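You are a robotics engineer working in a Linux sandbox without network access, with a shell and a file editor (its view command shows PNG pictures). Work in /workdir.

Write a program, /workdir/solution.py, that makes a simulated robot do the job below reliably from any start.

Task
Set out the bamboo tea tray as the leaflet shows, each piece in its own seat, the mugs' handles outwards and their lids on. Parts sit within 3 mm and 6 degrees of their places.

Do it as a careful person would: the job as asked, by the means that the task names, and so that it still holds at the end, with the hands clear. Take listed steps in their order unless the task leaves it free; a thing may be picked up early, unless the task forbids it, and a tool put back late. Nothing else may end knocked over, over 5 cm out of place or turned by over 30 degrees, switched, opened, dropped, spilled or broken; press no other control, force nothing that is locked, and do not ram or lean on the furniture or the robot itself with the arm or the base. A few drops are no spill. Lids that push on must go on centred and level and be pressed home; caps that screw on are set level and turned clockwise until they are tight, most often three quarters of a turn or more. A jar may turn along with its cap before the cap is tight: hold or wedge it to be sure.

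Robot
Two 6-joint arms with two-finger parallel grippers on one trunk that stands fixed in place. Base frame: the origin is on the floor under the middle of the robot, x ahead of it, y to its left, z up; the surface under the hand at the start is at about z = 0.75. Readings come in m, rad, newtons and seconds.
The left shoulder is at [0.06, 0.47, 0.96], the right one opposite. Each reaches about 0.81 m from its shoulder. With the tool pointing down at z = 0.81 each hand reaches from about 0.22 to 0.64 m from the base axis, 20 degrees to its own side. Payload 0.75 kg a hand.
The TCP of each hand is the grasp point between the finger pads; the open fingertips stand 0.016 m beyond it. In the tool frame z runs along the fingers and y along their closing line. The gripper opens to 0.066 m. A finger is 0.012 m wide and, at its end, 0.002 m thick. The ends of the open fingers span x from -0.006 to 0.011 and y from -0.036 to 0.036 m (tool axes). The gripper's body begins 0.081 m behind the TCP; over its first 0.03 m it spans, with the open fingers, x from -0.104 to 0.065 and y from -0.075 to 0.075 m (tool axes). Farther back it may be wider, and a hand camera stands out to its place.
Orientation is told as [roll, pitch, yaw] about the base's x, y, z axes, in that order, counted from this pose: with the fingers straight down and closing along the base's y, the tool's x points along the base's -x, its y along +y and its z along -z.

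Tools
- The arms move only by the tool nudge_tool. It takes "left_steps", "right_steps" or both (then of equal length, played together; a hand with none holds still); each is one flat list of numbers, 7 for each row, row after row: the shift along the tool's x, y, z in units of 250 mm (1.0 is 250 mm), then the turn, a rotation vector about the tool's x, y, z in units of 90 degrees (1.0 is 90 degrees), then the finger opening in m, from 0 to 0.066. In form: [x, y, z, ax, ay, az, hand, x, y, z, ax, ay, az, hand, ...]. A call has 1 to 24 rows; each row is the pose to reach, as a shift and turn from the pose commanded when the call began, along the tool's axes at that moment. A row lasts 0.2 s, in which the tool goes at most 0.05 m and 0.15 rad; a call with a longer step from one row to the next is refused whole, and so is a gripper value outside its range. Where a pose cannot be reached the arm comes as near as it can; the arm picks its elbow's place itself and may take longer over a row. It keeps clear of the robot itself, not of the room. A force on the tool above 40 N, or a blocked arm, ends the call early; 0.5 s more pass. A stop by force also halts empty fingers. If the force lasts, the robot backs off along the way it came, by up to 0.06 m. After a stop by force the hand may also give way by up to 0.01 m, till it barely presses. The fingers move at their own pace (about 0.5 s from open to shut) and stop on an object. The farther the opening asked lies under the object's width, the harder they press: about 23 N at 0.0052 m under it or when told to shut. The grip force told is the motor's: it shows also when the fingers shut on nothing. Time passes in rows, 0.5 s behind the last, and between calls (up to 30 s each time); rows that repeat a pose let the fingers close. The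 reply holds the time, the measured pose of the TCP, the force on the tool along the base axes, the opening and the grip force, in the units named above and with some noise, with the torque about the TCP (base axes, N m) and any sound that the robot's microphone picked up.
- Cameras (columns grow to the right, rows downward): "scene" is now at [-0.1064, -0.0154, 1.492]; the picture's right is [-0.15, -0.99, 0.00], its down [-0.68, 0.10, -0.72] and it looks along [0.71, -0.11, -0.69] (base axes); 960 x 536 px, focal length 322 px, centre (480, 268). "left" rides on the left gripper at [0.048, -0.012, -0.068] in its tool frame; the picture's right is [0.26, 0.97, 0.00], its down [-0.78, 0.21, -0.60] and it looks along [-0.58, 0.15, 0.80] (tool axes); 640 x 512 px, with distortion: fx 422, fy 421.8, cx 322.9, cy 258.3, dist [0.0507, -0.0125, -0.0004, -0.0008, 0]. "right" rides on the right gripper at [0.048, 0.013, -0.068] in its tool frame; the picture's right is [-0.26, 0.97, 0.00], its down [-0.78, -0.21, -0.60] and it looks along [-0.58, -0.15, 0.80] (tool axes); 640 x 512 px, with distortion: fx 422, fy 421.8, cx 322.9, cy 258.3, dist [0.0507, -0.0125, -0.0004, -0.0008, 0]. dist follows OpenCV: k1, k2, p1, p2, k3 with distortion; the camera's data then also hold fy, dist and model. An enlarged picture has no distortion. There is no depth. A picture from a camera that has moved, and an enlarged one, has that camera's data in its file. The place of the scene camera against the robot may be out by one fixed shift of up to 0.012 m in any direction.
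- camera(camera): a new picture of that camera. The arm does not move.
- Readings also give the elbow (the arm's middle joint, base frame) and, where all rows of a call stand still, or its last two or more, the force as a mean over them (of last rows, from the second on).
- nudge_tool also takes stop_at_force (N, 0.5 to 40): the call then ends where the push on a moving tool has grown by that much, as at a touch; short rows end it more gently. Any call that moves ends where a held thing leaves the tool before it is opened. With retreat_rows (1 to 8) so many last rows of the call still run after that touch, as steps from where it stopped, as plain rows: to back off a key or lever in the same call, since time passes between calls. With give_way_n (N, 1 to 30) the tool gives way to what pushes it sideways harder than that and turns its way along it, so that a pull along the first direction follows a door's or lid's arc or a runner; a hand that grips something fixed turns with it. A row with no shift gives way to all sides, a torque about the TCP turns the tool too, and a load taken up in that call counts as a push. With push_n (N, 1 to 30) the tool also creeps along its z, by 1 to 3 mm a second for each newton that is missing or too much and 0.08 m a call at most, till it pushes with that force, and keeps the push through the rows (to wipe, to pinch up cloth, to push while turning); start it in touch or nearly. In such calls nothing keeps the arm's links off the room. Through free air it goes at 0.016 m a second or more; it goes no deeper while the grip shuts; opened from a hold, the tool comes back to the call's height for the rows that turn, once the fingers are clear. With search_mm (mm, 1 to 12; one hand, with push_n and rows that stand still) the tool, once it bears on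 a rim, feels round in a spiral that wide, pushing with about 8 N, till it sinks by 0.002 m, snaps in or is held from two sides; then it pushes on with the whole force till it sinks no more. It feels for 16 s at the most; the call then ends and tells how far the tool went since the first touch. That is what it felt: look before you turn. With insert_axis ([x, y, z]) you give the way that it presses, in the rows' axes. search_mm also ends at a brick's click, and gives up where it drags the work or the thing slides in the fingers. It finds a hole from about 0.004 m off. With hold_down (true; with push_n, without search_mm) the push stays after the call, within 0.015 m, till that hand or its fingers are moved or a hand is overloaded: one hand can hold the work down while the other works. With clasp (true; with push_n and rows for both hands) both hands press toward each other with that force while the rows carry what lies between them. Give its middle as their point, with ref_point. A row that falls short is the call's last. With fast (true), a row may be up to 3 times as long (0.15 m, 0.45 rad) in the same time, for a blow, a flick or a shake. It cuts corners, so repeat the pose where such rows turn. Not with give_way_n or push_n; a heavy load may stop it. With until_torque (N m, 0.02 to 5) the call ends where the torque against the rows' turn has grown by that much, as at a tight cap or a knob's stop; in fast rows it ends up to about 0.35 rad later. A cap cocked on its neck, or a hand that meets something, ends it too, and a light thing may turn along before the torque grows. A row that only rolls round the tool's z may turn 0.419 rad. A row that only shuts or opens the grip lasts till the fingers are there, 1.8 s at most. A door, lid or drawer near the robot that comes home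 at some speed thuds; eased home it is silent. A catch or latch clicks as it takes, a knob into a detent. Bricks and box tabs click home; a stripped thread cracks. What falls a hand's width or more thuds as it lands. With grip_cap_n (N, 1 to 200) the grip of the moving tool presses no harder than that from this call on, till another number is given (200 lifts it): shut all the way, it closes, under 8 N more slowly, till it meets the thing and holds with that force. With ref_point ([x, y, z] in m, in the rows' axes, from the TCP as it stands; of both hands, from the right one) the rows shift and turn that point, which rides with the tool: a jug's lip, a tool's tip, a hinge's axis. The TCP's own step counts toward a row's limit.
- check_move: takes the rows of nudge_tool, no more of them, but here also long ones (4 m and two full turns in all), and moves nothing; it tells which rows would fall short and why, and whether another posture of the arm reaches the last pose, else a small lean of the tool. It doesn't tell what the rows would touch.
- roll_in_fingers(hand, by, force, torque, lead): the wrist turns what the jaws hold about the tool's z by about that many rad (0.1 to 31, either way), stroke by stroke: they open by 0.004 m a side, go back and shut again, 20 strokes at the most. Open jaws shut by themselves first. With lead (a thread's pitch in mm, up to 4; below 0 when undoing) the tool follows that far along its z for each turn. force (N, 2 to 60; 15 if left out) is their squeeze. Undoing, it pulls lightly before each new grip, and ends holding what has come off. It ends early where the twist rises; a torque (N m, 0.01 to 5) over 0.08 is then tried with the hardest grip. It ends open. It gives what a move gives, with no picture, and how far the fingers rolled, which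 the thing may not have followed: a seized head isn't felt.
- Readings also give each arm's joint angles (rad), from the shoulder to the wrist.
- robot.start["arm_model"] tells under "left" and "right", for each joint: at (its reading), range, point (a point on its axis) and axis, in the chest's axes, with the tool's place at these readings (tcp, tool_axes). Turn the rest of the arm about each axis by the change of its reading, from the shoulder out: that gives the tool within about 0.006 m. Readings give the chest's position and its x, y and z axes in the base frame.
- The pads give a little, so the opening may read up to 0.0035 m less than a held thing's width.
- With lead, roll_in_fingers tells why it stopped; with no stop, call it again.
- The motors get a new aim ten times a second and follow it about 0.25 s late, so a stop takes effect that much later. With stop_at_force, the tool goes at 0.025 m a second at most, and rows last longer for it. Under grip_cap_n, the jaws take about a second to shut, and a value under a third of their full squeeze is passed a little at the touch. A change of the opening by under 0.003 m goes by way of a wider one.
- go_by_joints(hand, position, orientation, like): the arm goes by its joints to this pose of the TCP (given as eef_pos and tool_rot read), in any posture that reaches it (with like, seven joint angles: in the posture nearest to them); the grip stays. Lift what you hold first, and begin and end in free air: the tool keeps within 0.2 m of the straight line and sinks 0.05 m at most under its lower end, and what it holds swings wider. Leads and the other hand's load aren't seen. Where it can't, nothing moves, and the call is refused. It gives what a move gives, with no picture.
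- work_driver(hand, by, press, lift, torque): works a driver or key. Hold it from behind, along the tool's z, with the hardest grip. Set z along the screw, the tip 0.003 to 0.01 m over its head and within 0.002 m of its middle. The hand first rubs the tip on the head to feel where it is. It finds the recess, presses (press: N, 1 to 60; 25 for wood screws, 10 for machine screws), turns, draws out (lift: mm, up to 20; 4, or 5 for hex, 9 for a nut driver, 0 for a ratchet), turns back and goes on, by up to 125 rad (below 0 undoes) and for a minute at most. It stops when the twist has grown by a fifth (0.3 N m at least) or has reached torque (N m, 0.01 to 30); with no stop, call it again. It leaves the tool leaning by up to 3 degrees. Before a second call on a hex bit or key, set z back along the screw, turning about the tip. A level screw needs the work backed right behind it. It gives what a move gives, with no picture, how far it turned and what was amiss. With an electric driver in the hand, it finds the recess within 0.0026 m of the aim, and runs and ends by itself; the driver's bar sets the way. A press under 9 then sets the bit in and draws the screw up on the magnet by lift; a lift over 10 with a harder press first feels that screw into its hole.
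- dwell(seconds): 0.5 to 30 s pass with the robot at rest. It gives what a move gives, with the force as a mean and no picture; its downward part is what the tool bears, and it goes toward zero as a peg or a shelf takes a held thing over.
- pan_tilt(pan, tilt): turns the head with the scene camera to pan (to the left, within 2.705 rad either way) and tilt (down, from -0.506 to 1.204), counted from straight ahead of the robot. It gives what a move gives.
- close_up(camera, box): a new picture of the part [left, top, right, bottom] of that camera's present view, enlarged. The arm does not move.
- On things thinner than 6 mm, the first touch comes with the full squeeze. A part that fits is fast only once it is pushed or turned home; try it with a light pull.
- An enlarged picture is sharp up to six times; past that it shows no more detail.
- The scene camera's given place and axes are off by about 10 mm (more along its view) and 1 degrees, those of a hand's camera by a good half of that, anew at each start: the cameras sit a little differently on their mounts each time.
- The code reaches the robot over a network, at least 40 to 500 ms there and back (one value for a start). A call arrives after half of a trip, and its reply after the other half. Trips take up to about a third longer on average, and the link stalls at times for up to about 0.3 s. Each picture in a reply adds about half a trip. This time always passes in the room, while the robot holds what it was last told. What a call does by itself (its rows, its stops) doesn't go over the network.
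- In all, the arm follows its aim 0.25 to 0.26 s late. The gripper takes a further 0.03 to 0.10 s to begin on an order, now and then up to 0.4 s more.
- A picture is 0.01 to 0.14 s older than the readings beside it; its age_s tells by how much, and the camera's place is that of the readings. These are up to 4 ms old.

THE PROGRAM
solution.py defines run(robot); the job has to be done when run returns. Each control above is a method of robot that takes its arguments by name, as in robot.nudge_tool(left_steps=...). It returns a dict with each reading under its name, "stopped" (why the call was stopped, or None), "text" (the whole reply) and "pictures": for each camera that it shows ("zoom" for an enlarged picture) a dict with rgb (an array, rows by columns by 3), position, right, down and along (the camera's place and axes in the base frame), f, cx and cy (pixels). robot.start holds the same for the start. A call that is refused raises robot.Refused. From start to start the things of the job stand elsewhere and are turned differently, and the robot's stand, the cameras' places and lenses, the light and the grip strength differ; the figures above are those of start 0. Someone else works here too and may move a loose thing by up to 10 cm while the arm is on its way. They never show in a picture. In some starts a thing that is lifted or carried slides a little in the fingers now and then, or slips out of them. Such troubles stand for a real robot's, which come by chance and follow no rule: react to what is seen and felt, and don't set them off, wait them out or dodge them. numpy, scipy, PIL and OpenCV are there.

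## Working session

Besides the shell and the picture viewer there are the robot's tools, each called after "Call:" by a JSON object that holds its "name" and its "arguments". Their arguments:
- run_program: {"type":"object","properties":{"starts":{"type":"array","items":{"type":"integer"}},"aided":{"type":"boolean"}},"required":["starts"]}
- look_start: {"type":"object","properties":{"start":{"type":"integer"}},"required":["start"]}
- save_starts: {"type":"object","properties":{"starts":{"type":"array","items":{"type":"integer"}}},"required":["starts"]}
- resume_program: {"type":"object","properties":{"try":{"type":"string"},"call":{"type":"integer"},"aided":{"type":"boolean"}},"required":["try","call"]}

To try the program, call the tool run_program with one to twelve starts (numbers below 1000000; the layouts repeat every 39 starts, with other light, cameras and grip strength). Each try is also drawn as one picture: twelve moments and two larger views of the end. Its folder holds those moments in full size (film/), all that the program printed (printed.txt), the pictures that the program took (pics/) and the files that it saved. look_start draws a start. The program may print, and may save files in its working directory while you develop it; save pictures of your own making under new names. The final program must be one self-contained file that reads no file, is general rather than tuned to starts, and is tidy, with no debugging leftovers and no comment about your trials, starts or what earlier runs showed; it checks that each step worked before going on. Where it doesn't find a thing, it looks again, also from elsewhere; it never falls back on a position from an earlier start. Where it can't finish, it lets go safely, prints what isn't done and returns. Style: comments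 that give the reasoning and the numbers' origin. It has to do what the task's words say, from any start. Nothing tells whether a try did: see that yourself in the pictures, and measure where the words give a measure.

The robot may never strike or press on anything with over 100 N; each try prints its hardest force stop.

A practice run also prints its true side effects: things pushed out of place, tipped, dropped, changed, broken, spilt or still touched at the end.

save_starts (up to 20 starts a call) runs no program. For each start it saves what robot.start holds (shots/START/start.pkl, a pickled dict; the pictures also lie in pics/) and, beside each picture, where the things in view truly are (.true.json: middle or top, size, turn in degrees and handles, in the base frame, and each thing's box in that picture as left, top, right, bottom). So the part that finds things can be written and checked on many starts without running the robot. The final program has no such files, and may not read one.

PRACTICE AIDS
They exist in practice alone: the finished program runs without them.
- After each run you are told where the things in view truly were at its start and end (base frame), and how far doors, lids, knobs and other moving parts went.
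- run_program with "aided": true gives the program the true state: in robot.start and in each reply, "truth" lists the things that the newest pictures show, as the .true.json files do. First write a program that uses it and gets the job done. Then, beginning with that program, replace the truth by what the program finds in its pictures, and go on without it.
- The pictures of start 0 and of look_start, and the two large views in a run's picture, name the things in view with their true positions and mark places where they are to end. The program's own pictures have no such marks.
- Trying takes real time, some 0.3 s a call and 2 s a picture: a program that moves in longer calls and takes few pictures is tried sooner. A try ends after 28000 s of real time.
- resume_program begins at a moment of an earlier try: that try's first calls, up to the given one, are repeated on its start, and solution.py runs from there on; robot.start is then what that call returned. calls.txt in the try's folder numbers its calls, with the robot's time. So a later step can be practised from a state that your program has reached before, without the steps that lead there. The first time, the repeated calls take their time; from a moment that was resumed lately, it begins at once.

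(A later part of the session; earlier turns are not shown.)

```bash
cd /workdir && cat src/i_arm.py; cat exp/state.py; cat exp/hooks.py
```

```text
# --------------------------------------------------------------------------
# Moving an arm.  Paths are laid out in joint readings, and each joint is aimed
# beyond its goal by as much as weight and friction will hold it back.
# --------------------------------------------------------------------------

class Trouble(Exception):
    """A step did not go as planned; the scene has to be looked at anew."""


class Lag:
    """How far each joint comes to rest from its aim: a sag, less a band along the way it moved.

    Both grow with the weight's torque.  The usual values (mrad, and mrad per N m) are from
    stepping each joint to and fro; they are refined after every move through free air.
    """

    USUAL = np.array([[0, 0, 2.5, 0], [1.1, 3.28, 8, 1.55], [-2, 2.4, 3, 1.8],
                      [0, 10, 3, 5], [-1, 9, 3.5, 5], [0, 20, 4.5, 0]]) * 1e-3
    SPREAD = 0.2 * np.abs(USUAL) + [1e-3, 0, 3e-4, 0]
    DRIFT = np.array([0.2, 0.7, 0.5, 0.3, 0.3, 0.3]) * 1e-3  # what the model misses, per 0.2 rad
    SCATTER = np.array([1.5, 2, 4.5, 3, 4, 4]) * 1e-3  # of the same move, made many times

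    def __init__(self):
        self.values = self.USUAL.copy()
        self.cov = self.SPREAD[:, None] ** 2 * np.eye(4)

    @staticmethod
    def terms(torques, ways):
        return np.column_stack([np.ones(6), torques, -ways, -ways * np.abs(torques)])

    def at(self, torques, ways):
        return np.sum(self.terms(torques, ways) * self.values, axis=1)

    def learn(self, torques, ways, lag, travel):
        """Takes in a move, unless it ended so far from all that is expected that something held it up."""
        expected = np.sum(self.terms(torques, ways) * [self.values, self.USUAL], axis=2)
        if np.any(np.abs(ways * (lag - expected)).min(axis=0) > 0.008 + 3 * self.SCATTER):
            return
        self.cov[:, [0, 2], [0, 2]] += self.DRIFT[:, None] ** 2 * min(travel / 0.2 + 0.1, 2)
        terms = self.terms(torques, ways) * np.abs(ways)[:, None]
        carried = np.einsum("jab,jb->ja", self.cov, terms)
        gain = carried / (np.sum(carried * terms, axis=1) + self.SCATTER ** 2)[:, None]
        self.values += gain * np.clip(lag - self.at(torques, ways), -0.01, 0.01)[:, None]
        self.cov -= gain[:, :, None] * carried[:, None]


def read_joints(reading, side):
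    """Joint angles from both readings, whose noise (0.6 mrad; 1 mrad and 0.3 mm) is independent."""
    joints = np.array(reading[side + "_joint angles"])[[0, 1, 3, 4, 5, 6]] * READING_SIGN[side]
    return blended(side, joints, read_pose(reading, side), np.repeat([1e-3, 0.3 * MM], 3))


def blended(side, joints, pose, noise):
    tool, axes, places = chain(side, joints)
    slopes = np.linalg.solve(twist_map(tool), joint_twists(axes, places)) / noise[:, None]
    miss = six_of(inv(tool) @ pose) / noise
    return joints + np.linalg.solve(slopes.T @ slopes + np.eye(6) / 6e-4 ** 2, slopes.T @ miss)


@functools.lru_cache(maxsize=8)
def finger_mesh(opening):
    return Mesh(both_fingers(finger_patches(), opening))


@functools.lru_cache(maxsize=8)
def finger_root_mesh(opening):
    """The roots are rounded along x, which shows this close to the lens."""
    (low_x, inner, low_z), (high_x, outer, high_z) = FINGER_ROOT
    outline = oblong((low_x + high_x) / 2, (low_z + high_z) / 2, high_x - low_x, high_z - low_z, 9.9)
    return Mesh(both_fingers(lofted([np.insert(outline, 1, y, axis=1) for y in (outer, inner)], BLACK),
                             opening))


class Arm:
    # Joint changes that move the fingertips by under 0.2 mm are not worth the friction's scatter.
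    DEADBAND = np.array([0.4, 0.6, 0.5, 1.2, 1.0, 2.0]) * 1e-3
    TRAVEL, APPROACH, CREEP = 30 * MM, 10 * MM, 2.5 * MM  # per row of 0.2 s

    def __init__(self, robot, belief, side):
        self.robot, self.side = robot, side
        self.linkage = Linkage(belief, side, read_joints(robot.start, side))
        self.mount = inv(chain(side, self.joints)[0]) @ told_pose(robot.start["pictures"][side])
        self.camera = Frame(belief)
        self.camera.put(self.pose @ self.mount, spreads(0.6 * DEG, [4 * MM, 4 * MM, 8 * MM]),
                        self.linkage)
        self.wide = View(robot.start["pictures"][side], self.camera)
        self.lag = Lag()
        self.aim = self.joints  # what the motors were last told, as joint angles
        self.opening = self.width = WIDE_OPEN  # as asked, and as read
        self.held, self.held_width = None, 0.0
        self.time = 0.0

    @property
    def joints(self):
        return self.linkage.joints

    @property
    def pose(self):
        return self.linkage.pose

    def fingers(self):
        return Body(finger_mesh(round(max(self.width, 0), 4)), self.pose)

    def veils(self):
        """The arm's parts, as far as they hide things."""
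        parts = [Body(HANDS[self.side], self.pose, True),
                 Body(finger_root_mesh(round(self.width, 3)), self.pose, True)]
        for start, end in zip(self.linkage.places[1:3], self.linkage.places[2:4]):
            parts.append(Body(LIMB, pose_of(upright_turn(unit(end - start)).T, start), True))
        return parts + [self.fingers()]

    def read(self, reply):
        self.linkage.note(read_joints(reply, self.side))
        self.width, self.time = reply[self.side + "_width"], reply["time"]

    def view(self, point=None):
        """A picture from the hand, enlarged to some 0.25 m about a point if one is given.

        Its told place is the arm's freshest and finest reading.
        """
        if point is None:
            picture = self.robot.camera(camera=self.side)["pictures"][self.side]
        else:
            focal = np.clip(self.wide.local(point)[2] * self.wide.size[0] / 0.25, 500, 1900)
            box = self.wide.box_about(point, focal)
            picture = self.robot.close_up(camera=self.side, box=box)["pictures"]["zoom"]
        told = told_pose(picture) @ inv(self.mount)
        self.linkage.note(blended(self.side, self.joints, told, np.repeat([1e-4, 0.03 * MM], 3)))
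        return View(picture, self.camera)

    def jump(self, joints):
        """Goes through free air by the robot's own path, after which the aim is exactly known."""
        pose = chain(self.side, joints)[0]
        angles = Rotation.from_matrix(pose[:3, :3] @ FINGERS_DOWN).as_euler("xyz")
        reply = self.robot.go_by_joints(
            hand=self.side, position=pose[:3, 3].tolist(), orientation=angles.tolist(),
            like=np.insert(joints * READING_SIGN[self.side], 2, 0).tolist())
        self.aim = joints
        self.read(reply)

    def hop(self):
        """Makes the aim known without going far: the shoulder rises by about as much as it sags."""
        with contextlib.suppress(self.robot.Refused):
            self.jump(self.joints - [0, 0.03, 0, 0, 0, 0])

    def play(self, aims):
        """Sends aims as rows, cut so that none passes the limits of 0.05 m and 0.15 rad."""
        poses, rows, aims = [chain(self.side, self.aim)[0]], [], list(np.clip(aims, *JOINT_RANGE))
        for start, end in zip([self.aim] + aims, aims):
            pose = chain(self.side, end)[0]
            parts = int(max(np.linalg.norm(pose[:3, 3] - poses[-1][:3, 3]) / 0.046,
                            turn_angle(pose, poses[-1]) / 0.135)) + 1
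            rows += list(np.linspace(start, end, parts + 1)[1:])
            poses.append(pose)
        while rows:
            back = inv(chain(self.side, self.aim)[0])
            steps = [six_of(back @ chain(self.side, row)[0]) for row in rows[:24]]
            steps = list(itertools.takewhile(lambda step: np.linalg.norm(step[:3]) < 1.5, steps))
            numbers = [float(number) for step in steps for number in
                       (*step[3:] / 0.25, *step[:3] / (np.pi / 2), self.opening)]
            try:
                reply = self.robot.nudge_tool(**{self.side + "_steps": numbers})
            except self.robot.Refused as refusal:
                raise Trouble(str(refusal)) from None
            self.aim, rows = rows[len(steps) - 1], rows[len(steps):]
            self.read(reply)
            # Beyond its sag, the hand trails by some 25 mm at most.  A stop moves the aim to the hand.
            sagged = self.aim + self.lag.at(self.linkage.torques, np.zeros(6))
            trail = six_of(inv(chain(self.side, sagged)[0]) @ chain(self.side, self.joints)[0])
            if reply["stopped"] or np.linalg.norm(trail / np.repeat([0.2, 45 * MM], 3)) > 1:
                self.aim = self.joints
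                raise Trouble(reply["stopped"] or f"the {self.side} arm did not follow")
        if self.has_lost_it():
            raise Trouble(f"the {self.held.name} left the {self.side} hand")

    def has_lost_it(self):
        """A piece that swivels between the pads changes their width too, but not by so much."""
        return self.held and self.width < min(0.4 * self.held_width, self.held_width - 1 * MM)

    def aim_for(self, joints, ways):
        return joints - self.lag.at(weight_torques(*chain(self.side, joints), self.linkage.load), ways)

    def move(self, path, pace, free=True):
        """Passes through some joint readings, and comes to rest on the last.

        A joint that is left straining creeps on for seconds, so the last row takes the strain off.
        """
        points = [self.joints]
        for end in path:
            a, b = chain(self.side, points[-1])[0], chain(self.side, end)[0]
            parts = max(np.linalg.norm(b[:3, 3] - a[:3, 3]) / pace,
                        max(turn_angle(a, b), np.abs(end - points[-1]).max()) / (4 * pace))
            if pace > self.APPROACH:  # with the elbow nearly straight, haste reads as a force of 40 N
                parts /= np.clip(min(end[2], points[-1][2]) - STRAIGHT_ELBOW, 0.58, 1) ** 2
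            marks = np.linspace(0, 1, int(parts + 0.9) + 1)[1:]
            if pace > self.APPROACH and len(marks):  # ease out, lest the arm cut the corner
                marks = np.append(marks[:-1], 1 - np.array([0.35, 0.08, 0]) / len(marks))
            points += [points[-1] + mark * (end - points[-1]) for mark in marks]
        points = np.array(points + [path[-1]])
        moving = np.ptp(points, axis=0) > self.DEADBAND
        ways, aims = np.zeros(6), []
        for start, end in zip(points, points[1:]):
            ways = np.where(np.abs(end - start) > 1e-5, np.sign(end - start), ways) * moving
            if not aims and pace <= self.APPROACH:
                aims.append(self.aim_for(start, ways))
            aims.append(self.aim_for(end, ways))
        self.play(aims + aims[-1:] + [self.aim_for(path[-1], np.zeros(6))])
        if free and np.array_equal(np.clip(aims[-1], *JOINT_RANGE), aims[-1]):
            self.lag.learn(self.linkage.torques, ways, self.joints - aims[-1],
                           np.ptp(points, axis=0).max())

    def glide(self, poses, pace, free=True):
        """Takes the hand along straight lines through some true poses."""
        path, last = [], self.pose
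        for pose in poses:
            parts = int(np.linalg.norm(pose[:3, 3] - last[:3, 3]) / min(pace, 15 * MM)
                        + turn_angle(pose, last) / 0.1) + 1
            path += [self.linkage.readings_for(between(last, pose, (k + 1) / parts))[0]
                     for k in range(parts)]
            last = pose
        self.move(path, pace, free)

    def miss(self, pose, point=PAD):
        """From where a point of the hand is to where it would be at a pose."""
        return apply(pose, point) - apply(self.pose, point)

    def settle(self, pose, within, point=PAD, rounds=4):
        """Corrects in small steps till a point of the hand is sideways close enough to its place."""
        for _ in range(rounds):
            miss = self.miss(pose, point)
            if np.linalg.norm(miss[:2]) > within or abs(miss[2]) > 1.3 * MM:
                self.glide([pose], self.APPROACH)

    def reach_in(self, near, pose):
        """Brings the open fingers about a thing, without pressing on if one lands on it."""
        self.settle(near, 1.2 * MM, rounds=2)
        self.glide([pose], 1.5 * self.CREEP, free=False)
        if np.linalg.norm(self.miss(pose)) > 6 * MM:
            raise Trouble(f"the {self.side} hand was held up")
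        self.settle(pose, 1.2 * MM, rounds=2)

    def set_fingers(self, opening):
        self.opening = float(np.clip(opening, 0, WIDE_OPEN))
        self.play([self.aim] * 2)

    def let_go(self, opening):
        self.held, self.linkage.load = None, 0.0
        self.set_fingers(opening)
# state.py : helper; job_at(run, call) gives a Job with the estimate at a look, and the last chart
import sys; _argv=sys.argv; __name__='x'
exec(open('/workdir/exp/t_plan.py').read())
os.environ['CAL']='1'
def looks(run):
    out={}
    with open('/workdir/runs/%s/looks.pkl'%run,'rb') as f:
        while True:
            try: d=pickle.load(f)
            except Exception: return out
            out[int(d['tag'].split('_')[0])]=d
def job_at(run,n,last=False):
    L=looks(run); n=max(k for k in L if k<=n)
    job=job_from(run); sc=job.scene
    if last:
        d=pickle.load(open('/workdir/runs/%s/last_survey.pkl'%run,'rb'))
        sc.clutter,sc.suspected,sc.open_ground=(np.kron(x,np.ones((3,3),x.dtype)) for x in (d['clutter'],d['suspected'],d['ground']))
    for t,(nm,k,p) in zip(sc.boards+sc.pieces,L[n]['things']):
        if k: t.put(p,np.eye(6)*1e-8); t.merit=1
        else: t.known=False
    job.review(); return job
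def terrain_pic(sc,centre,half=0.15,k=4,gain=2500,name='a'):
    c=((np.array(centre[:2])-Terrain.CORNER)/0.002).astype(int); r=int(half/0.002)
    h=Terrain(sc).levels[:,0].reshape(Terrain.SHAPE)[max(c[0]-r,0):c[0]+r,max(c[1]-r,0):c[1]+r][::-1,::-1]
    cv2.imwrite('/workdir/tmp/%s.png'%name,cv2.resize(cv2.applyColorMap(np.uint8(np.clip((h-0.75)*gain,0,255)),cv2.COLORMAP_TURBO),None,fx=k,fy=k,interpolation=0))


# ===== development hooks (not part of the final program) =====
import pickle as _pk, time as _t, traceback as _tb, json as _js, glob as _gl
cv2.setNumThreads(1)
np.set_printoptions(precision=1, suppress=True, linewidth=200)
_S = dict(log=None, t=0.0, truth=None, job=None, pic=0, calls=0)
_TN = {'bamboo':'tray','infuser mug':'mug','tea infuser':'infuser','lid':'lid','spoon':'spoon','organiser':'organiser','divider':'divider','milk':'milk','breakfast':'red carton','masala':'yellow carton','mint':'green carton','sugar':'sugar stick','coffee':'coffee stick'}
def L(*a):
    if _S['log']: print('%6.1f c%d' % (_S['t'], _S['calls']), *a, file=_S['log'], flush=True)
class _Robot:
    def __init__(s, r): s.r = r; s.start = r.start; s.Refused = r.Refused
    def __getattr__(s, n):
        f = getattr(s.r, n)
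        def g(**k):
            _S['calls'] += 1
            if _S['t'] > _S.get('limit', 1e9) or os.path.exists('/workdir/STOP'): raise SystemExit('time limit')
            try: rep = f(**k)
            except s.Refused as e: L('REFUSED', n, str(e)[:200]); raise
            _S['t'] = rep.get('time', _S['t']); _S['truth'] = rep.get('truth', _S['truth']); _S['rep'] = rep
            if rep.get('stopped'): L('STOPPED', rep['stopped'])
            if n == 'nudge_tool':
                extra = [l for l in rep['text'].split('\n') if not l.startswith(('left', 'right', 'time', 'chest', 'head'))]
                if extra: L('TEXT', ' | '.join(extra)[:300])
            return rep
        return g
def _wrap(cls, name, before=None, after=None):
    f = getattr(cls, name)
    def g(self, *a, **k):
        try: before and before(self, *a, **k)
        except Exception: L('HOOKFAIL', name, _tb.format_exc().splitlines()[-1])
        t0 = _t.process_time()
        try: r = f(self, *a, **k)
        except (Trouble, Rethink) as e:
            if not getattr(e, 'seen', 0): L('TROUBLE in' if isinstance(e, Trouble) else 'NOTE rethink in', name, e); e.seen = 1
            raise
        except SystemExit: raise
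        except Exception as e:
            if not getattr(e, 'seen', 0): L('TROUBLE ValueError', _tb.format_exc()); e.seen = 1
            raise
        _S['dt'] = _t.process_time() - t0
        try: after and after(self, r, *a, **k)
        except Exception: L('HOOKFAIL', name, _tb.format_exc().splitlines()[-1])
        return r
    setattr(cls, name, g)
def _short(t): return ''.join(w[:3] for w in t.name.split())
def _state(sc): return dict(things=[(t.name, t.known, t.pose.copy()) for t in sc.boards + sc.pieces], home=sc.home)
def _after_observe(sc, res, view):
    _S['pic'] += 1
    if not hasattr(view, 'tag'): return
    L('  see', view.tag, ' '.join('%s:%.2f%s' % (_short(t), t.fit.presence, '' if x else '!') for t, x in res.items() if x is not None))
    with open('looks.pkl', 'ab') as f:
        _pk.dump(dict(_state(sc), tag=view.tag, cam=view.pose.copy(), arms=[(a.side, a.pose.copy(), a.width, a.linkage.places.copy()) for a in sc.arms]), f)
def _tag(self, v, *a, **k): v.tag = '%d_%s%s' % (_S['calls'], getattr(self, 'side', ''), 'zoom' if a and a[0] is not None else '')
def _tilt(T): return np.degrees(np.arccos(np.clip(-T[2, 2], -1, 1)))
def _legtext(l):
    return '%s cost %.1f w%.0f pad%s lean %.0f>%.0f %s' % (l.side, l.cost, l.width * 1e3, apply(l.grip, PAD) * 1e3, _tilt(l.gripped @ l.grip), _tilt(l.target @ l.grip),
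        ('HAND ' + _legtext(l.taker)) if l.taker else 'seat drop %.0f' % (l.drop * 1e3) if l.seated else 'relay %s' % (l.target[:3, 3] * 1e3))
def _toseat():
    c = _S.get('carry'); P = c.seat.pose()
    return six_of(inv(P) @ c.piece.kind.aligned(c.piece.pose, P)) * [57.3, 57.3, 57.3, 1e3, 1e3, 1e3]
def _after_check(self, r, arm, piece, *a, **k):
    o = ''
    c = _S.get('carry'); leg = _S.get('leg')
    if c and c.piece is piece and leg:
        if arm.held and leg.side == arm.side: o += ' inhand %s' % (six_of(inv(leg.grip) @ c.grip_now(arm, leg)) * [57.3, 57.3, 57.3, 1e3, 1e3, 1e3])
        if leg.seated and c.seat.carrier() and (arm.held or piece.parent is not None): o += ' toseat %s' % _toseat()
    L(' check', piece.name, r, '%.2f' % getattr(getattr(piece, 'fit', None), 'presence', -1), o, _truth(piece))
def _truth(piece):
    if not _S['truth']: return ''
    c = [t for t in _S['truth'] if any(k in t['name'] and v == piece.name for k, v in _TN.items())]
    if not c: return ''
    t = min(c, key=lambda t: np.linalg.norm(np.array(t['centre']) - piece.middle))
    return 'est-true %s tilt %.0f/%s' % ((piece.middle - t['centre']) * 1e3, np.degrees(np.arccos(piece.pose[2, 2])), t['tilt'])
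def _after_move(arm, r, path, pace, free=True):
    T = arm.linkage.at(path[-1])[0]
    L('   move %s pace %.1f miss %s dq %s F %s w %.1f' % (arm.side[0], pace * 1e3, arm.miss(T) * 1e3, (path[-1] - arm.joints) * 1e3, np.array(_S['rep'][arm.side + '_wrist_force']), arm.width * 1e3))
def _dump(sc, name): _pk.dump(dict(_state(sc), clutter=sc.clutter[::3, ::3], suspected=sc.suspected[::3, ::3], ground=sc.open_ground[::3, ::3], cam=sc.camera.pose), open(name, 'wb'))
def _after_survey(self, r):
    sc = self.scene
    L('SURVEY missing', [t.name for t in sc.boards + sc.pieces if not t.known], 'cpu %.0f' % _S['dt'])
    if not _S.get('surveyed'): _dump(sc, 'survey.pkl')
    _dump(sc, 'last_survey.pkl')
    _S['surveyed'] = 1
def _before_carry(self, leg):
    _S['carry'] = self; _S['leg'] = leg
    L('CARRY', self.piece.name, self.piece.middle * 1e3, 'tilt %.0f' % np.degrees(np.arccos(self.piece.pose[2, 2])), 'seat', getattr(self.seat, 'place', np.zeros(3)) * 1e3, _legtext(leg), 'cpu %.0f' % _t.process_time())
def _before_leg(self, leg, n):
    if leg is not _S['leg'] and leg is not _S['leg'].taker: L('NOTE new leg', _legtext(leg))
    _S['leg'] = leg; L(' ' + n)
def _after_settle(arm, r, *a, **k):
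    if arm.held and _S['leg'].seated: L('  settled', arm.held.name, _toseat())
def _after_review(job, r):
    now = [bool(s.piece) for s in job.seats]
    if now != _S.get('seated'): L('SEATED', ''.join('#' if x else '.' for x in now))
    _S['seated'] = now
_wrap(Scene, 'observe', after=_after_observe)
_wrap(Scene, 'follow_fingers', after=lambda s, f, v, a: L('NOTE fingers', f))
_wrap(Scene, 'enter', after=lambda s, r, v, t, f, *a: L('  found', t.name, '%.2f' % f.merit, t.middle * 1e3, 'tilt %.0f' % np.degrees(np.arccos(t.pose[2, 2])), _truth(t)))
_wrap(Scene, 'refind', after=lambda s, r, v, p: L('  refind', p.name, r, 'cpu %.1f' % _S['dt']))
_wrap(Scene, 'refind_held', after=lambda s, r, v, p: L('NOTE refind_held', p.name, r))
_rp = Scene.read_print
def _read_print(view, piece, others):
    z = piece.pose[:3, 2].copy(); _rp(view, piece, others)
    if z @ piece.pose[:3, 2] < 0: L('NOTE upended', piece.name)
Scene.read_print = staticmethod(_read_print)
_wrap(Arm, 'view', after=_tag); _wrap(Eyes, 'zoom', after=_tag)
_wrap(Arm, 'move', after=_after_move); _wrap(Arm, 'settle', after=_after_settle)
_wrap(Arm, 'set_fingers', after=lambda a, r, o: L('   fingers %s asked %.1f read %.1f' % (a.side[0], o * 1e3, a.width * 1e3)))
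_wrap(Eyes, 'check', after=_after_check); _wrap(Eyes, 'survey', after=_after_survey)
_wrap(Eyes, 'glance', after=lambda s, r: L('  glance' if r else 'NOTE glance', r, [t.name for t in s.scene.things() if t.misses], 'cpu %.1f' % _S['dt']))
_wrap(Carry, 'run', before=_before_carry)
_wrap(Carry, 'stroke', after=lambda c, h, arm, leg, goal, aside=0: L('  STROKE', c.piece.name, 'goal %.1f got %.1f' % (goal * 1e3, h * 1e3), _toseat(), 'bend %.2f wrist %.2f' % (arm.joints[2] - 0.196, arm.joints[4])))
_wrap(Moves, 'post_watcher', after=lambda m, a, *k: L('  watcher', a and a.pose[:3, 3] * 1e3, 'cpu %.1f' % _S['dt']))
_wrap(Job, 'next_route', after=lambda s, r, seats: L('plan cpu %.1f' % _S['dt'], 'NO ROUTE %s' % [x.kind.name for x in seats] if not r else ''))
_wrap(Job, 'inspect', before=lambda s: L('NOTE inspect'), after=lambda s, v: L('NOTE votes', ' '.join('%s%+d' % (x.kind.name[:3], v[x]) for x in s.seats)))
_wrap(Job, 'bring_tray', after=lambda s, r, sh: L('NOTE tray asked %.0f slid %.0f' % (sh * 1e3, s.slid * 1e3), (s.scene.tray.pose[:3, 3] - s.scene.home) * 1e3))
_wrap(Job, 'slide_tray'); _wrap(Job, 'advance')
_wrap(Job, 'set_down', before=lambda s, a: L('NOTE set_down', a.held.name))
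_wrap(Job, 'clearing_route', after=lambda s, r, seats: L('NOTE clearing', r and r[0].piece.name, 'cpu %.1f' % _S['dt']))
_wrap(Scene, 'weigh_ends', after=lambda s, r, v, p: L('NOTE ends', p.name, '%.2f' % (r[0] @ p.pose[:3, 2]), _truth(p)))
_wrap(Job, 'uncovering_route', after=lambda s, r, seats: L('NOTE uncovering', r and r[0].piece.name))
_wrap(Moves, 'seek_in', after=lambda s, r, st, p: L('NOTE seek_in', p.name, r))
_wrap(Arm, 'hop', before=lambda a: L('NOTE hop', a.side, a.pose[:3, 3] * 1e3))
_wrap(Moves, 'look_for', after=lambda s, r, p: L('NOTE look_for', p.name, r))
def _b_handle(s, v, m, o): _S['mugpose'] = m.pose.copy(), m.oriented
def _a_handle(s, r, v, m, o):
    a = np.degrees(turn_angle(_S['mugpose'][0], m.pose))
    if a > 2 or m.oriented != _S['mugpose'][1]: L('NOTE handle' if a > 8 else '  handle', 'turned %.1f' % a, m.oriented)
_wrap(Scene, 'read_handle', before=_b_handle, after=_a_handle)
_wrap(Job, 'recover', before=lambda s: L('RECOVER'))
_wrap(Job, 'review', after=_after_review)
_wrap(Job, 'begin', after=lambda s, r: _dump(s.scene, 'calibrated.pkl'))
_wrap(Moves, 'hunt', before=lambda s, w: L('NOTE hunt', [p.name for p in w if not p.known]))
_wrap(Job, '__init__', after=lambda s, *a: _S.update(job=s))
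for _n in ('pick', 'pass_over', 'put_down'): _wrap(Carry, _n, before=lambda s, leg, n=_n: _before_leg(s, leg, n))
_run = run
def run(robot):
    _S['log'] = open('log.txt', 'w')
    try:
        exec(open('/workdir/exp/mode.py').read(), globals())
        mode(_Robot(robot))
    except BaseException:
        L(_tb.format_exc()); print(_tb.format_exc().splitlines()[-1])
    L('END cpu %.0f' % _t.process_time())
```

```bash
cd /workdir && cp exp/mode_full.py exp/mode.py && cp -r src tmp/src_022 && cat exp/edit.py && grep -n "def log_colour" -A16 src/d_view.py && sed -n 1,120p src/c_things.py && ls runs | cut -d_ -f1 | uniq -c | tail -8 && df -h /workdir | tail -1
```

```text
def sub(path, old, new, count=1):
    path = path if path.startswith('/') else '/workdir/' + (path if '/' in path else 'src/' + path)
    s = open(path).read()
    assert old in s, (path, old[:70])
    open(path, 'w').write(s.replace(old, new, count))
def span(path, first, last, new):
    """replaces from the start of `first` up to (not including) `last`"""
    path = path if path.startswith('/') else '/workdir/' + (path if '/' in path else 'src/' + path)
    s = open(path).read()
    a = s.index(first); b = s.index(last, a + 1) if last else len(s)
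    open(path, 'w').write(s[:a] + new + s[b:])
164:def log_colour(rgb):
165-    return np.log(np.maximum(rgb, 0) + 8.0)  # the offset calms the grain in dark places
166-
167-
168-class Edges:
169-    """The edge points of a body that a view should show, with the step in colour at each."""
170-
171-    def __init__(self, view, body, others, spacing=4.0, most=500):
172-        self.view = view
173-        bodies = [body] + others
174-        for density in (1, 4):  # of a large body that is mostly hidden, more points are tried
175-            points, normals = outline_points(view, body, spacing, most * density)
176-            pixels = view.pixels(points)
177-            keep = np.flatnonzero(view.inside(pixels, 6))
178-            sight = Sight(view, bodies, pixels[keep])
179-            keep = keep[sight.cast(pixels[keep])[0] > view.local(points[keep])[:, 2] - 0.7 * MM]
180-            if len(keep) > most / 4 or len(points) < 0.99 * most:
# --------------------------------------------------------------------------
# The things of the job.  Sizes are in mm and were measured by fitting these
# models to enlarged camera pictures; colours are those of a lit, level face.
# Each frame has its origin in the middle of the foot and z up.
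# --------------------------------------------------------------------------

COUNTER = (64, 56, 42)
BAMBOO = (128, 103, 60)
FELT = (74, 100, 114)
WOOD = (98, 54, 33)
CHINA = (170, 166, 155)
STEEL = (115, 113, 108)
FOIL = (46, 83, 137)
RED, YELLOW, GREEN = (135, 46, 40), (169, 130, 36), (53, 106, 58)
BLACK = (22, 22, 21)

TRAY_TOP, BLOCK_TOP, MAT_TOP = 16, 40, 8
STICK_HOLES = [(x, y) for x in (95, 45) for y in (107.7, 145.7)]
MILK_POCKETS = [(90, -128.3), (32, -128.3)]
MUG_POCKETS = [(-62, 96), (-62, -96)]
ORGANISER_POCKET = (75, -3.8)
SPOON_GROOVES = (24, -24)
DIVIDER_GROOVES = (25, -25)
RACK_HOLES = [(-114.5, y) for y in (75, 25, -25, -75)]
DIVIDER_SLOTS = [(-34.5, 90), (-34.5, 40)]


def dimmed(colour):
    return tuple(0.8 * c for c in colour)


def box(low, high):
    """A solid for the distance checks: (is round, middle, half sizes)."""
    low, high = np.array(low) * MM, np.array(high) * MM
    return False, (low + high) / 2, (high - low) / 2


def ring(inner, outer, low, high, x=0, y=0):
    """An upright tube; its half sizes are half the wall, the wall's radius and half the height."""
    inner = inner or -outer
    return (True, np.array([x, y, (low + high) / 2]) * MM,
            np.array([outer - inner, outer + inner, high - low]) * MM / 2)


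class Kind:
    """What the things of one sort share.

    spins: how many turns about its z leave it alike (0 for a round thing).
    rests: the axes of its own that can point up when it lies loose.
    twins: turns that leave it so nearly alike that each has to be tried on a picture.
    inked: lines across its print; only that tells its top from its foot.
    """

    def __init__(self, name, patches, solids, colours, spins=1, rests=(Z,), mass=0.02, twins=(),
                 inked=None):
        self.name, self.solids, self.colours, self.inked = name, solids, colours, inked
        self.spins, self.rests, self.mass = spins, [unit(np.array(r, float)) for r in rests], mass
        self.mesh = Mesh(patches, valleys=name == "lid")
        self.skin = self.mesh.surface_points(max(5 * MM, self.mesh.radius / 7))
        self.girth = np.median(np.ptp(self.mesh.bounds, axis=0))
        self.is_board = self.girth > 0.2
        self.is_slim = name.endswith(("stick", "divider"))  # it does not stand by itself
        # The share of its edges that a picture usually confirms; things hide part of a board.
        self.usual = 0.65 if self.is_board else 0.85
        self.plain = 0.25 if name == "divider" else 0.5  # edge-on, a divider shows little colour
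        self.twins = [pose_of(turn(angle * DEG * Z)) for angle in twins]
        self.upended = turned_about(np.eye(4), self.mesh.middle, np.pi * X)

    def likes(self, count=24):
        """The turns in its own frame that leave it alike."""
        angles = np.linspace(0, 2 * np.pi, self.spins or count, endpoint=False)
        return np.array([pose_of(turn(a * Z)) for a in angles])

    def apart(self, a, b):
        """The angle between two orientations, leaving out the turns that change nothing."""
        if self.spins == 0:
            return float(np.arccos(np.clip(a[:3, 2] @ b[:3, 2], -1, 1)))
        return min(turn_angle(a[:3, :3] @ like[:3, :3], b) for like in self.likes())

    def aligned(self, pose, like):
        """The same thing in the same place, with its frame turned as nearly like another as can be."""
        relative = pose[:3, :3].T @ like[:3, :3]
        angle = np.arctan2(relative[1, 0] - relative[0, 1], relative[0, 0] + relative[1, 1])
        if self.spins:
            angle = np.round(angle * self.spins / (2 * np.pi)) * 2 * np.pi / self.spins
        return pose @ pose_of(turn(angle * Z))


def tray_kind():
    groove = np.array([(-114, -8.3), (-32, -8.3), (-32, -15.2), (14, -15.2),
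                       (14, 15.2), (-32, 15.2), (-32, 8.3), (-114, 8.3)])
    pockets = ([(circle(x, y, 34), 8) for x, y in MUG_POCKETS]
               + [(circle(x, y, 16.4, 28), 6) for x, y in MILK_POCKETS]
               + [(groove + [0, y], 11) for y in SPOON_GROOVES]
               + [(oblong(*ORGANISER_POCKET, 44, 156), 6)])
    patches = slab(oblong(0, 0, 240, 340, 12), 0, TRAY_TOP, BAMBOO, pockets, 19.3)
    patches += slab(oblong(70, 127, 84, 70, 4), TRAY_TOP, BLOCK_TOP, BAMBOO,
                    [(circle(x, y, 6.8, 20), TRAY_TOP + 1) for x, y in STICK_HOLES], 19.3)
    return Kind("tray", patches, [box((-120, -170, 0), (120, 170, TRAY_TOP)),
                                  box((28, 92, 0), (112, 162, BLOCK_TOP))], [BAMBOO])


def left_mat_kind():
    patches = slab(oblong(0, 0, 340, 234.5, 10), 0, MAT_TOP, FELT, step=500)
    solids = [box((-170, -117, 0), (170, 117, MAT_TOP))]
    for x, length in ((123, 28), (24.5, 20), (-37.5, 28), (-136, 20)):  # rests for the spoons
        patches += slab(oblong(x, 0, length, 23, 1), MAT_TOP, 14, FELT, step=500)
        solids.append(box((x - length / 2, -11.5, 0), (x + length / 2, 11.5, 14)))
    return Kind("left mat", patches, solids, [FELT])


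def right_mat_kind():
    patches = slab(oblong(0, 0, 310, 234.5, 10), 0, MAT_TOP, FELT, step=500)
    patches += slab(oblong(-114.5, 0, 30, 180, 5), MAT_TOP, 32, FELT,
                    [(circle(x, y, 6.8, 20), MAT_TOP + 1) for x, y in RACK_HOLES], 19.3)
    solids = [box((-155, -117, 0), (155, 117, MAT_TOP)), box((-130, -90, 0), (-99, 90, 32))]
    for x, y in DIVIDER_SLOTS:
        patches += slab(oblong(x, y, 46, 14.5, 2), MAT_TOP, 22, FELT,
                        [(oblong(x, y, 35, 5), MAT_TOP + 1)], 9.3)
        solids.append(box((x - 23, y - 7.5, 0), (x + 23, y + 7.5, 22)))
      6 015
      8 016
     12 017
     12 018
      2 019
     12 020
      1 021
     12 023
/dev/vda        252G  4.9G   77G   6% /
```

```bash
cd /workdir && sed -n 120,270p src/c_things.py; cat exp/t_plan.py | head -40
```

```text
        solids.append(box((x - 23, y - 7.5, 0), (x + 23, y + 7.5, 22)))
    return Kind("right mat", patches, solids, [FELT])


def stick_kind(name, colour):
    profile = [(4.4, 0), (6, 2.6), (6, 82.4), (4.4, 85)]
    inked = np.array([[(x, y, z) for z in np.linspace(54, 70, 13)] for x, y in circle(0, 0, 6, 16)])
    return Kind(name, turned(profile, colour, 20), [ring(0, 6, 0, 85)], [colour], 0, (Z, X), 0.005,
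                inked=inked * MM)


def organiser_kind():
    side = [(15, -73)]
    for y in sorted(DIVIDER_GROOVES):
        side += [(15, y - 2.5), (17.5, y - 2.5), (17.5, y + 2.5), (15, y + 2.5)]
    side = np.array(side + [(15, 73)])
    patches = slab(oblong(0, 0, 42, 154), 0, 40, WOOD, [(np.vstack([side, -side]), 4)], 7.3)
    solids = [box((15, -77, 0), (21, 77, 40)), box((-21, -77, 0), (-15, 77, 40)),
              box((-21, 73, 0), (21, 77, 40)), box((-21, -77, 0), (21, -73, 40)),
              box((-21, -77, 0), (21, 77, 4))]
    return Kind("organiser", patches, solids, [WOOD], 2, (Z, X, -Z), 0.08)


def divider_kind():
    corners = (-17, -1.75, 0), (17, 1.75, 52)
    return Kind("divider", block(*corners, BAMBOO), [box(*corners)], [BAMBOO], 2, (Y,))


def carton_kind(name, colour):
    corners = (-13.5, -21.5, 0), (13.5, 21.5, 64)
    inked = np.array([[(x, y, z) for y in np.linspace(-12, 12, 17)]
                      for x in (-13.5, 13.5) for z in (45.5, 47, 48.5)])
    return Kind(name, block(*corners, colour), [box(*corners)], [colour], 2, (Z, X, Y), inked=inked * MM)


def milk_kind():
    profile = [(13.8, 0), (14.7, 1), (17.4, 25.2), (19.5, 25.2), (19.5, 26)]
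    return Kind("milk", turned(profile, [CHINA, CHINA, FOIL, FOIL], 28),
                [ring(0, 15.5, 0, 13), ring(0, 17, 13, 25), ring(0, 19.5, 24.5, 26)],
                [FOIL, CHINA], 0, (Z, (0.98, 0, 0.19), -Z), 0.015)


def cup_patches():
    return turned([(28.3, 0), (31.9, 3.6), (34, 85), (30, 85), (28, 5)], [CHINA] * 3 + [dimmed(CHINA)])


def handle_patches():
    bend = np.linspace(0, np.pi / 2, 5)
    return tube([(31, 21.3)] + [(45.4 + 16.6 * np.sin(a), 41 - 16.6 * np.cos(a)) for a in bend]
                + [(50 + 12 * np.cos(a), 58.3 + 12 * np.sin(a)) for a in bend] + [(32, 70.3)], 4.9, CHINA)


CUP, HANDLE = Mesh(cup_patches()), Mesh(handle_patches())


def mug_kind():
    solids = [ring(29.7, 33.8, 55, 85), ring(28.5, 33, 0, 55), ring(0, 31, 0, 5),
              box((33, -5, 18), (67, 5, 75))]
    rests = Z, (-0.45, 0.89, 0), -Z, (-0.74, 0, 0.67)  # the last is on its handle
    return Kind("mug", cup_patches() + handle_patches(), solids, [CHINA], 1, rests, 0.22, range(20, 360, 20))


def spoon_kind():
    def rim(scale, z):
        return at_height(circle(0, 0, scale, 28) * [20, 12.9] + [42, 0], z)

    def section(x, half, top):
        return np.array([(x, -half, top - 3), (x, half, top - 3), (x, half, top), (x, -half, top)])

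    shine = (150, 148, 140)
    patches = lofted([rim(0.3, 0), rim(0.75, 2.6), rim(1, 6.4)], shine)
    patches += lofted([section(-61.5, 4.1, 3), section(-56, 5, 3.3), section(6.7, 2.6, 11.3),
                       section(23, 2.7, 7.3)], shine)
    solids = [box((22, -12, 1), (62, 12, 6.4)), box((-25, -3.3, 5), (22, 3.3, 11)),
              box((-62, -5, 0), (-25, 5, 7))]
    return Kind("spoon", patches, solids, [CHINA], 1, (Z, -Z))


def infuser_kind():
    profile = [(21.8, 0), (24, 2.3), (28, 52), (33, 52), (33, 54.5), (28, 54.5), (28, 64),
               (24.5, 64), (21, 3)]
    patches = turned(profile, [dimmed(STEEL)] * 3 + [STEEL] * 4 + [dimmed(STEEL)])
    solids = [ring(24.5, 28, 30, 64), ring(22, 26, 0, 30), ring(0, 24, 0, 3), ring(26, 33, 52, 55.5)]
    return Kind("infuser", patches, solids, [CHINA], 0, (Z, (0.985, 0, 0.17), -Z), 0.05)


def lid_kind():
    profile = [(23, 0), (23, 5), (30, 5), (30, 10.1), (28.7, 11.4), (8, 11.4), (8, 26), (6, 28)]
    patches = turned(profile, [WOOD, WOOD, dimmed(WOOD), WOOD, WOOD, dimmed(WOOD), WOOD])
    solids = [ring(0, 23, 0, 5), ring(0, 30, 5, 11.4), ring(0, 8, 11, 28)]
    return Kind("lid", patches, solids, [WOOD], 0, (Z, (0.6, 0, -0.8)), 0.025)


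KINDS = {kind.name: kind for kind in (
    tray_kind(), left_mat_kind(), right_mat_kind(), organiser_kind(), milk_kind(), mug_kind(),
    spoon_kind(), infuser_kind(), lid_kind(), divider_kind(),
    stick_kind("sugar stick", CHINA), stick_kind("coffee stick", WOOD), carton_kind("red carton", RED),
    carton_kind("yellow carton", YELLOW), carton_kind("green carton", GREEN))}


def distances(solids, points):
    """From each point to the nearest of some solids; negative inside."""
    nearest = np.full(len(points), np.inf)
    for is_round, middle, half in solids:
        local = points - middle
        if is_round:
            over = np.column_stack([np.abs(np.hypot(local[:, 0], local[:, 1]) - half[1]) - half[0],
                                    np.abs(local[:, 2]) - half[2]])
        else:
            over = np.abs(local) - half
        outside = np.linalg.norm(np.maximum(over, 0), axis=1)
        nearest = np.minimum(nearest, outside + np.minimum(over.max(axis=1), 0))
    return nearest


# --------------------------------------------------------------------------
# The hand, in mm along the tool's axes, fitted to its outline in the pictures.
# --------------------------------------------------------------------------

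# Sections of a finger: z, its span in x, and its inner and outer face counted
# from half the opening.  The inner face slopes by 6 degrees, so the tips grip.
FINGER = [(-47, -25.4, 24.6, 7.0, 26.6), (-30, -18.8, 17.7, 4.9, 23.1),
          (-10, -11.3, 14.0, 2.7, 14.0), (17.2, -1.2, 8.7, 0.0, 1.6)]
FINGER_ROOT = ((-28, 7.5, -66), (33, 28, -46))
PAD = np.array([3.7, 0, 14]) * MM  # where the tips bear on what they hold
PAD_GIVE = 0.8 * MM  # by so much the opening reads less than a held thing's width
WIDE_OPEN = 66 * MM
HAND_BLOCKS = [((-26, -77, -100), (22, 77, -66)),  # rail
               ((-42, -35, -140), (30, 35, -93)),  # motor
               ((-108, -23, -136), (-40, 23, -92)),  # unused camera housing
               ((-36, -36, -235), (36, 36, -140))]  # wrist
CAMERA_BLOCK = ((22, -2, -92), (68, 28, -64))  # on the right hand; mirrored on the left


def finger_patches():
    return lofted([np.array([(a, inner, z), (b, inner, z), (b, outer, z), (a, outer, z)])
                   for z, a, b, inner, outer in FINGER], BLACK)


def both_fingers(patches, opening):
    return [patch for sign in (1, -1) for patch in
            moved(patches, np.diag([1, sign, 1]), (0, sign * opening / 2 / MM, 0))]


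def hand_patches(side):
    camera = moved(block(*CAMERA_BLOCK, BLACK), np.diag([1, 1 if side == "right" else -1, 1]))
    return [patch for low, high in HAND_BLOCKS for patch in block(low, high, BLACK)] + camera


HANDS = {side: Mesh(hand_patches(side)) for side in SIDES}
LIMB = Mesh(block((-42, -42, -40), (42, 42, 340), BLACK))  # upper arm or forearm, from its joint on
# t_plan.py run... : plays the whole job on the surveyed scene, by teleporting, and prints the routes
exec(open('/workdir/exp/dev.py').read(),globals()); src(*sorted(f[:-3] for f in os.listdir('/workdir/src') if f.endswith('.py')))
cv2.setNumThreads(1); np.set_printoptions(precision=0,suppress=True,linewidth=200)
def tilt(T): return np.degrees(np.arccos(np.clip(-T[2,2],-1,1)))
def legtext(l): return '%s%.1f w%.0f %.0f>%.0f%s'%(l.side[0].upper(),l.cost,l.width*1e3,tilt(l.gripped@l.grip),tilt(l.target@l.grip),(' H '+legtext(l.taker)) if l.taker else (' d%.0f'%(l.drop*1e3) if l.drop else '') if l.seated else ' relay')
def scene_from(run):
    f='/workdir/runs/%s/calibrated.pkl'%run
    d=pickle.load(open(f if os.path.exists(f) and os.environ.get('CAL') else '/workdir/runs/%s/survey.pkl'%run,'rb'))
    f='/workdir/shots/%s/pics/000_scene.true.json'%run.split('start')[1]; sh=np.zeros(3)
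    if os.path.exists(f) and not os.environ.get('CAL'):
        T=json.load(open(f)); T=T if isinstance(T,list) else T['things']; sh=(np.array([t for t in T if 'bamboo' in t['name']][0]['centre'])-d['things'][0][2][:3,3])*[1,1,0]
    sc=Scene(); sc.home=d['home']+sh; sc.clutter,sc.suspected,sc.open_ground=(np.roll(np.kron(x,np.ones((3,3),x.dtype)),np.round(sh[:2]/0.002).astype(int),(0,1)) for x in (d['clutter'],d.get('suspected',d['clutter']),d['ground']))
    g=Terrain.CORNER+Terrain.CELL*np.moveaxis(np.indices(Terrain.SHAPE),0,-1)
    for s,(r,top) in itertools.product(SHOULDER.values(),ARM_BASE):
        m=np.linalg.norm(g-s[:2],axis=-1)<r; sc.clutter[m]=sc.suspected[m]=top
    for t,(n,k,p) in zip(sc.boards+sc.pieces,d['things']):
        if k: t.put(shifted(p,sh),np.eye(6)*1e-8); t.merit=1
        if k and n=='mug' and p[2,2]<0 and '14' in run[-2:]: t.put(pose_of(Rotation.from_matrix(np.array([[0.59,-0.36,-0.72],[0.37,0.92,-0.16],[0.72,-0.17,0.68]]).T).as_matrix(),[0.666,0.128,0.7705]),np.eye(6)*1e-8)
    if sc.home[0]>=0.47 and not os.environ.get('CAL'): sc.tray.local[0,3]-=min(0.04,sc.home[0]-0.44)
    return sc
def job_from(run):
    job=Job.__new__(Job); job.scene=sc=scene_from(run); job.steps=leaflet(sc.tray); job.seats=[s for st in job.steps for s in st]; job.rng=np.random.default_rng(0); job.arms=[]; return job
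if __name__=='__main__':
  ims=[]
  for run in sys.argv[1:]:
    job=job_from(run); sc=job.scene; sc.tray.local[0,3]-=float(os.environ.get('PULL',0))*MM; out=[]; t0=time.time(); dead=set(); worst=[]; print('==',run,sc.home[:2]*1e3)
    for k in range(60):
        job.review()
        seats=next(filter(None,[[s for s in st if not s.piece and s.carrier() and s not in dead] for st in job.steps]),None)
        if not seats: break
        f=job.next_route(seats) or job.next_route(seats)
        if not f:
            t1=time.time(); f=job.clearing_route(seats)
            if f:
                print('  CLEAR',f[0].piece.name,'for',seats[0].kind.name,legtext(f[1]),'%.0fs'%(time.time()-t1))
                for s in job.seats:
                    if s.piece is f[0].piece: s.piece=None
        if not f:
            out.append('NONE '+str([s.kind.name for s in seats])); dead|=set(seats)
            for s in seats:
```

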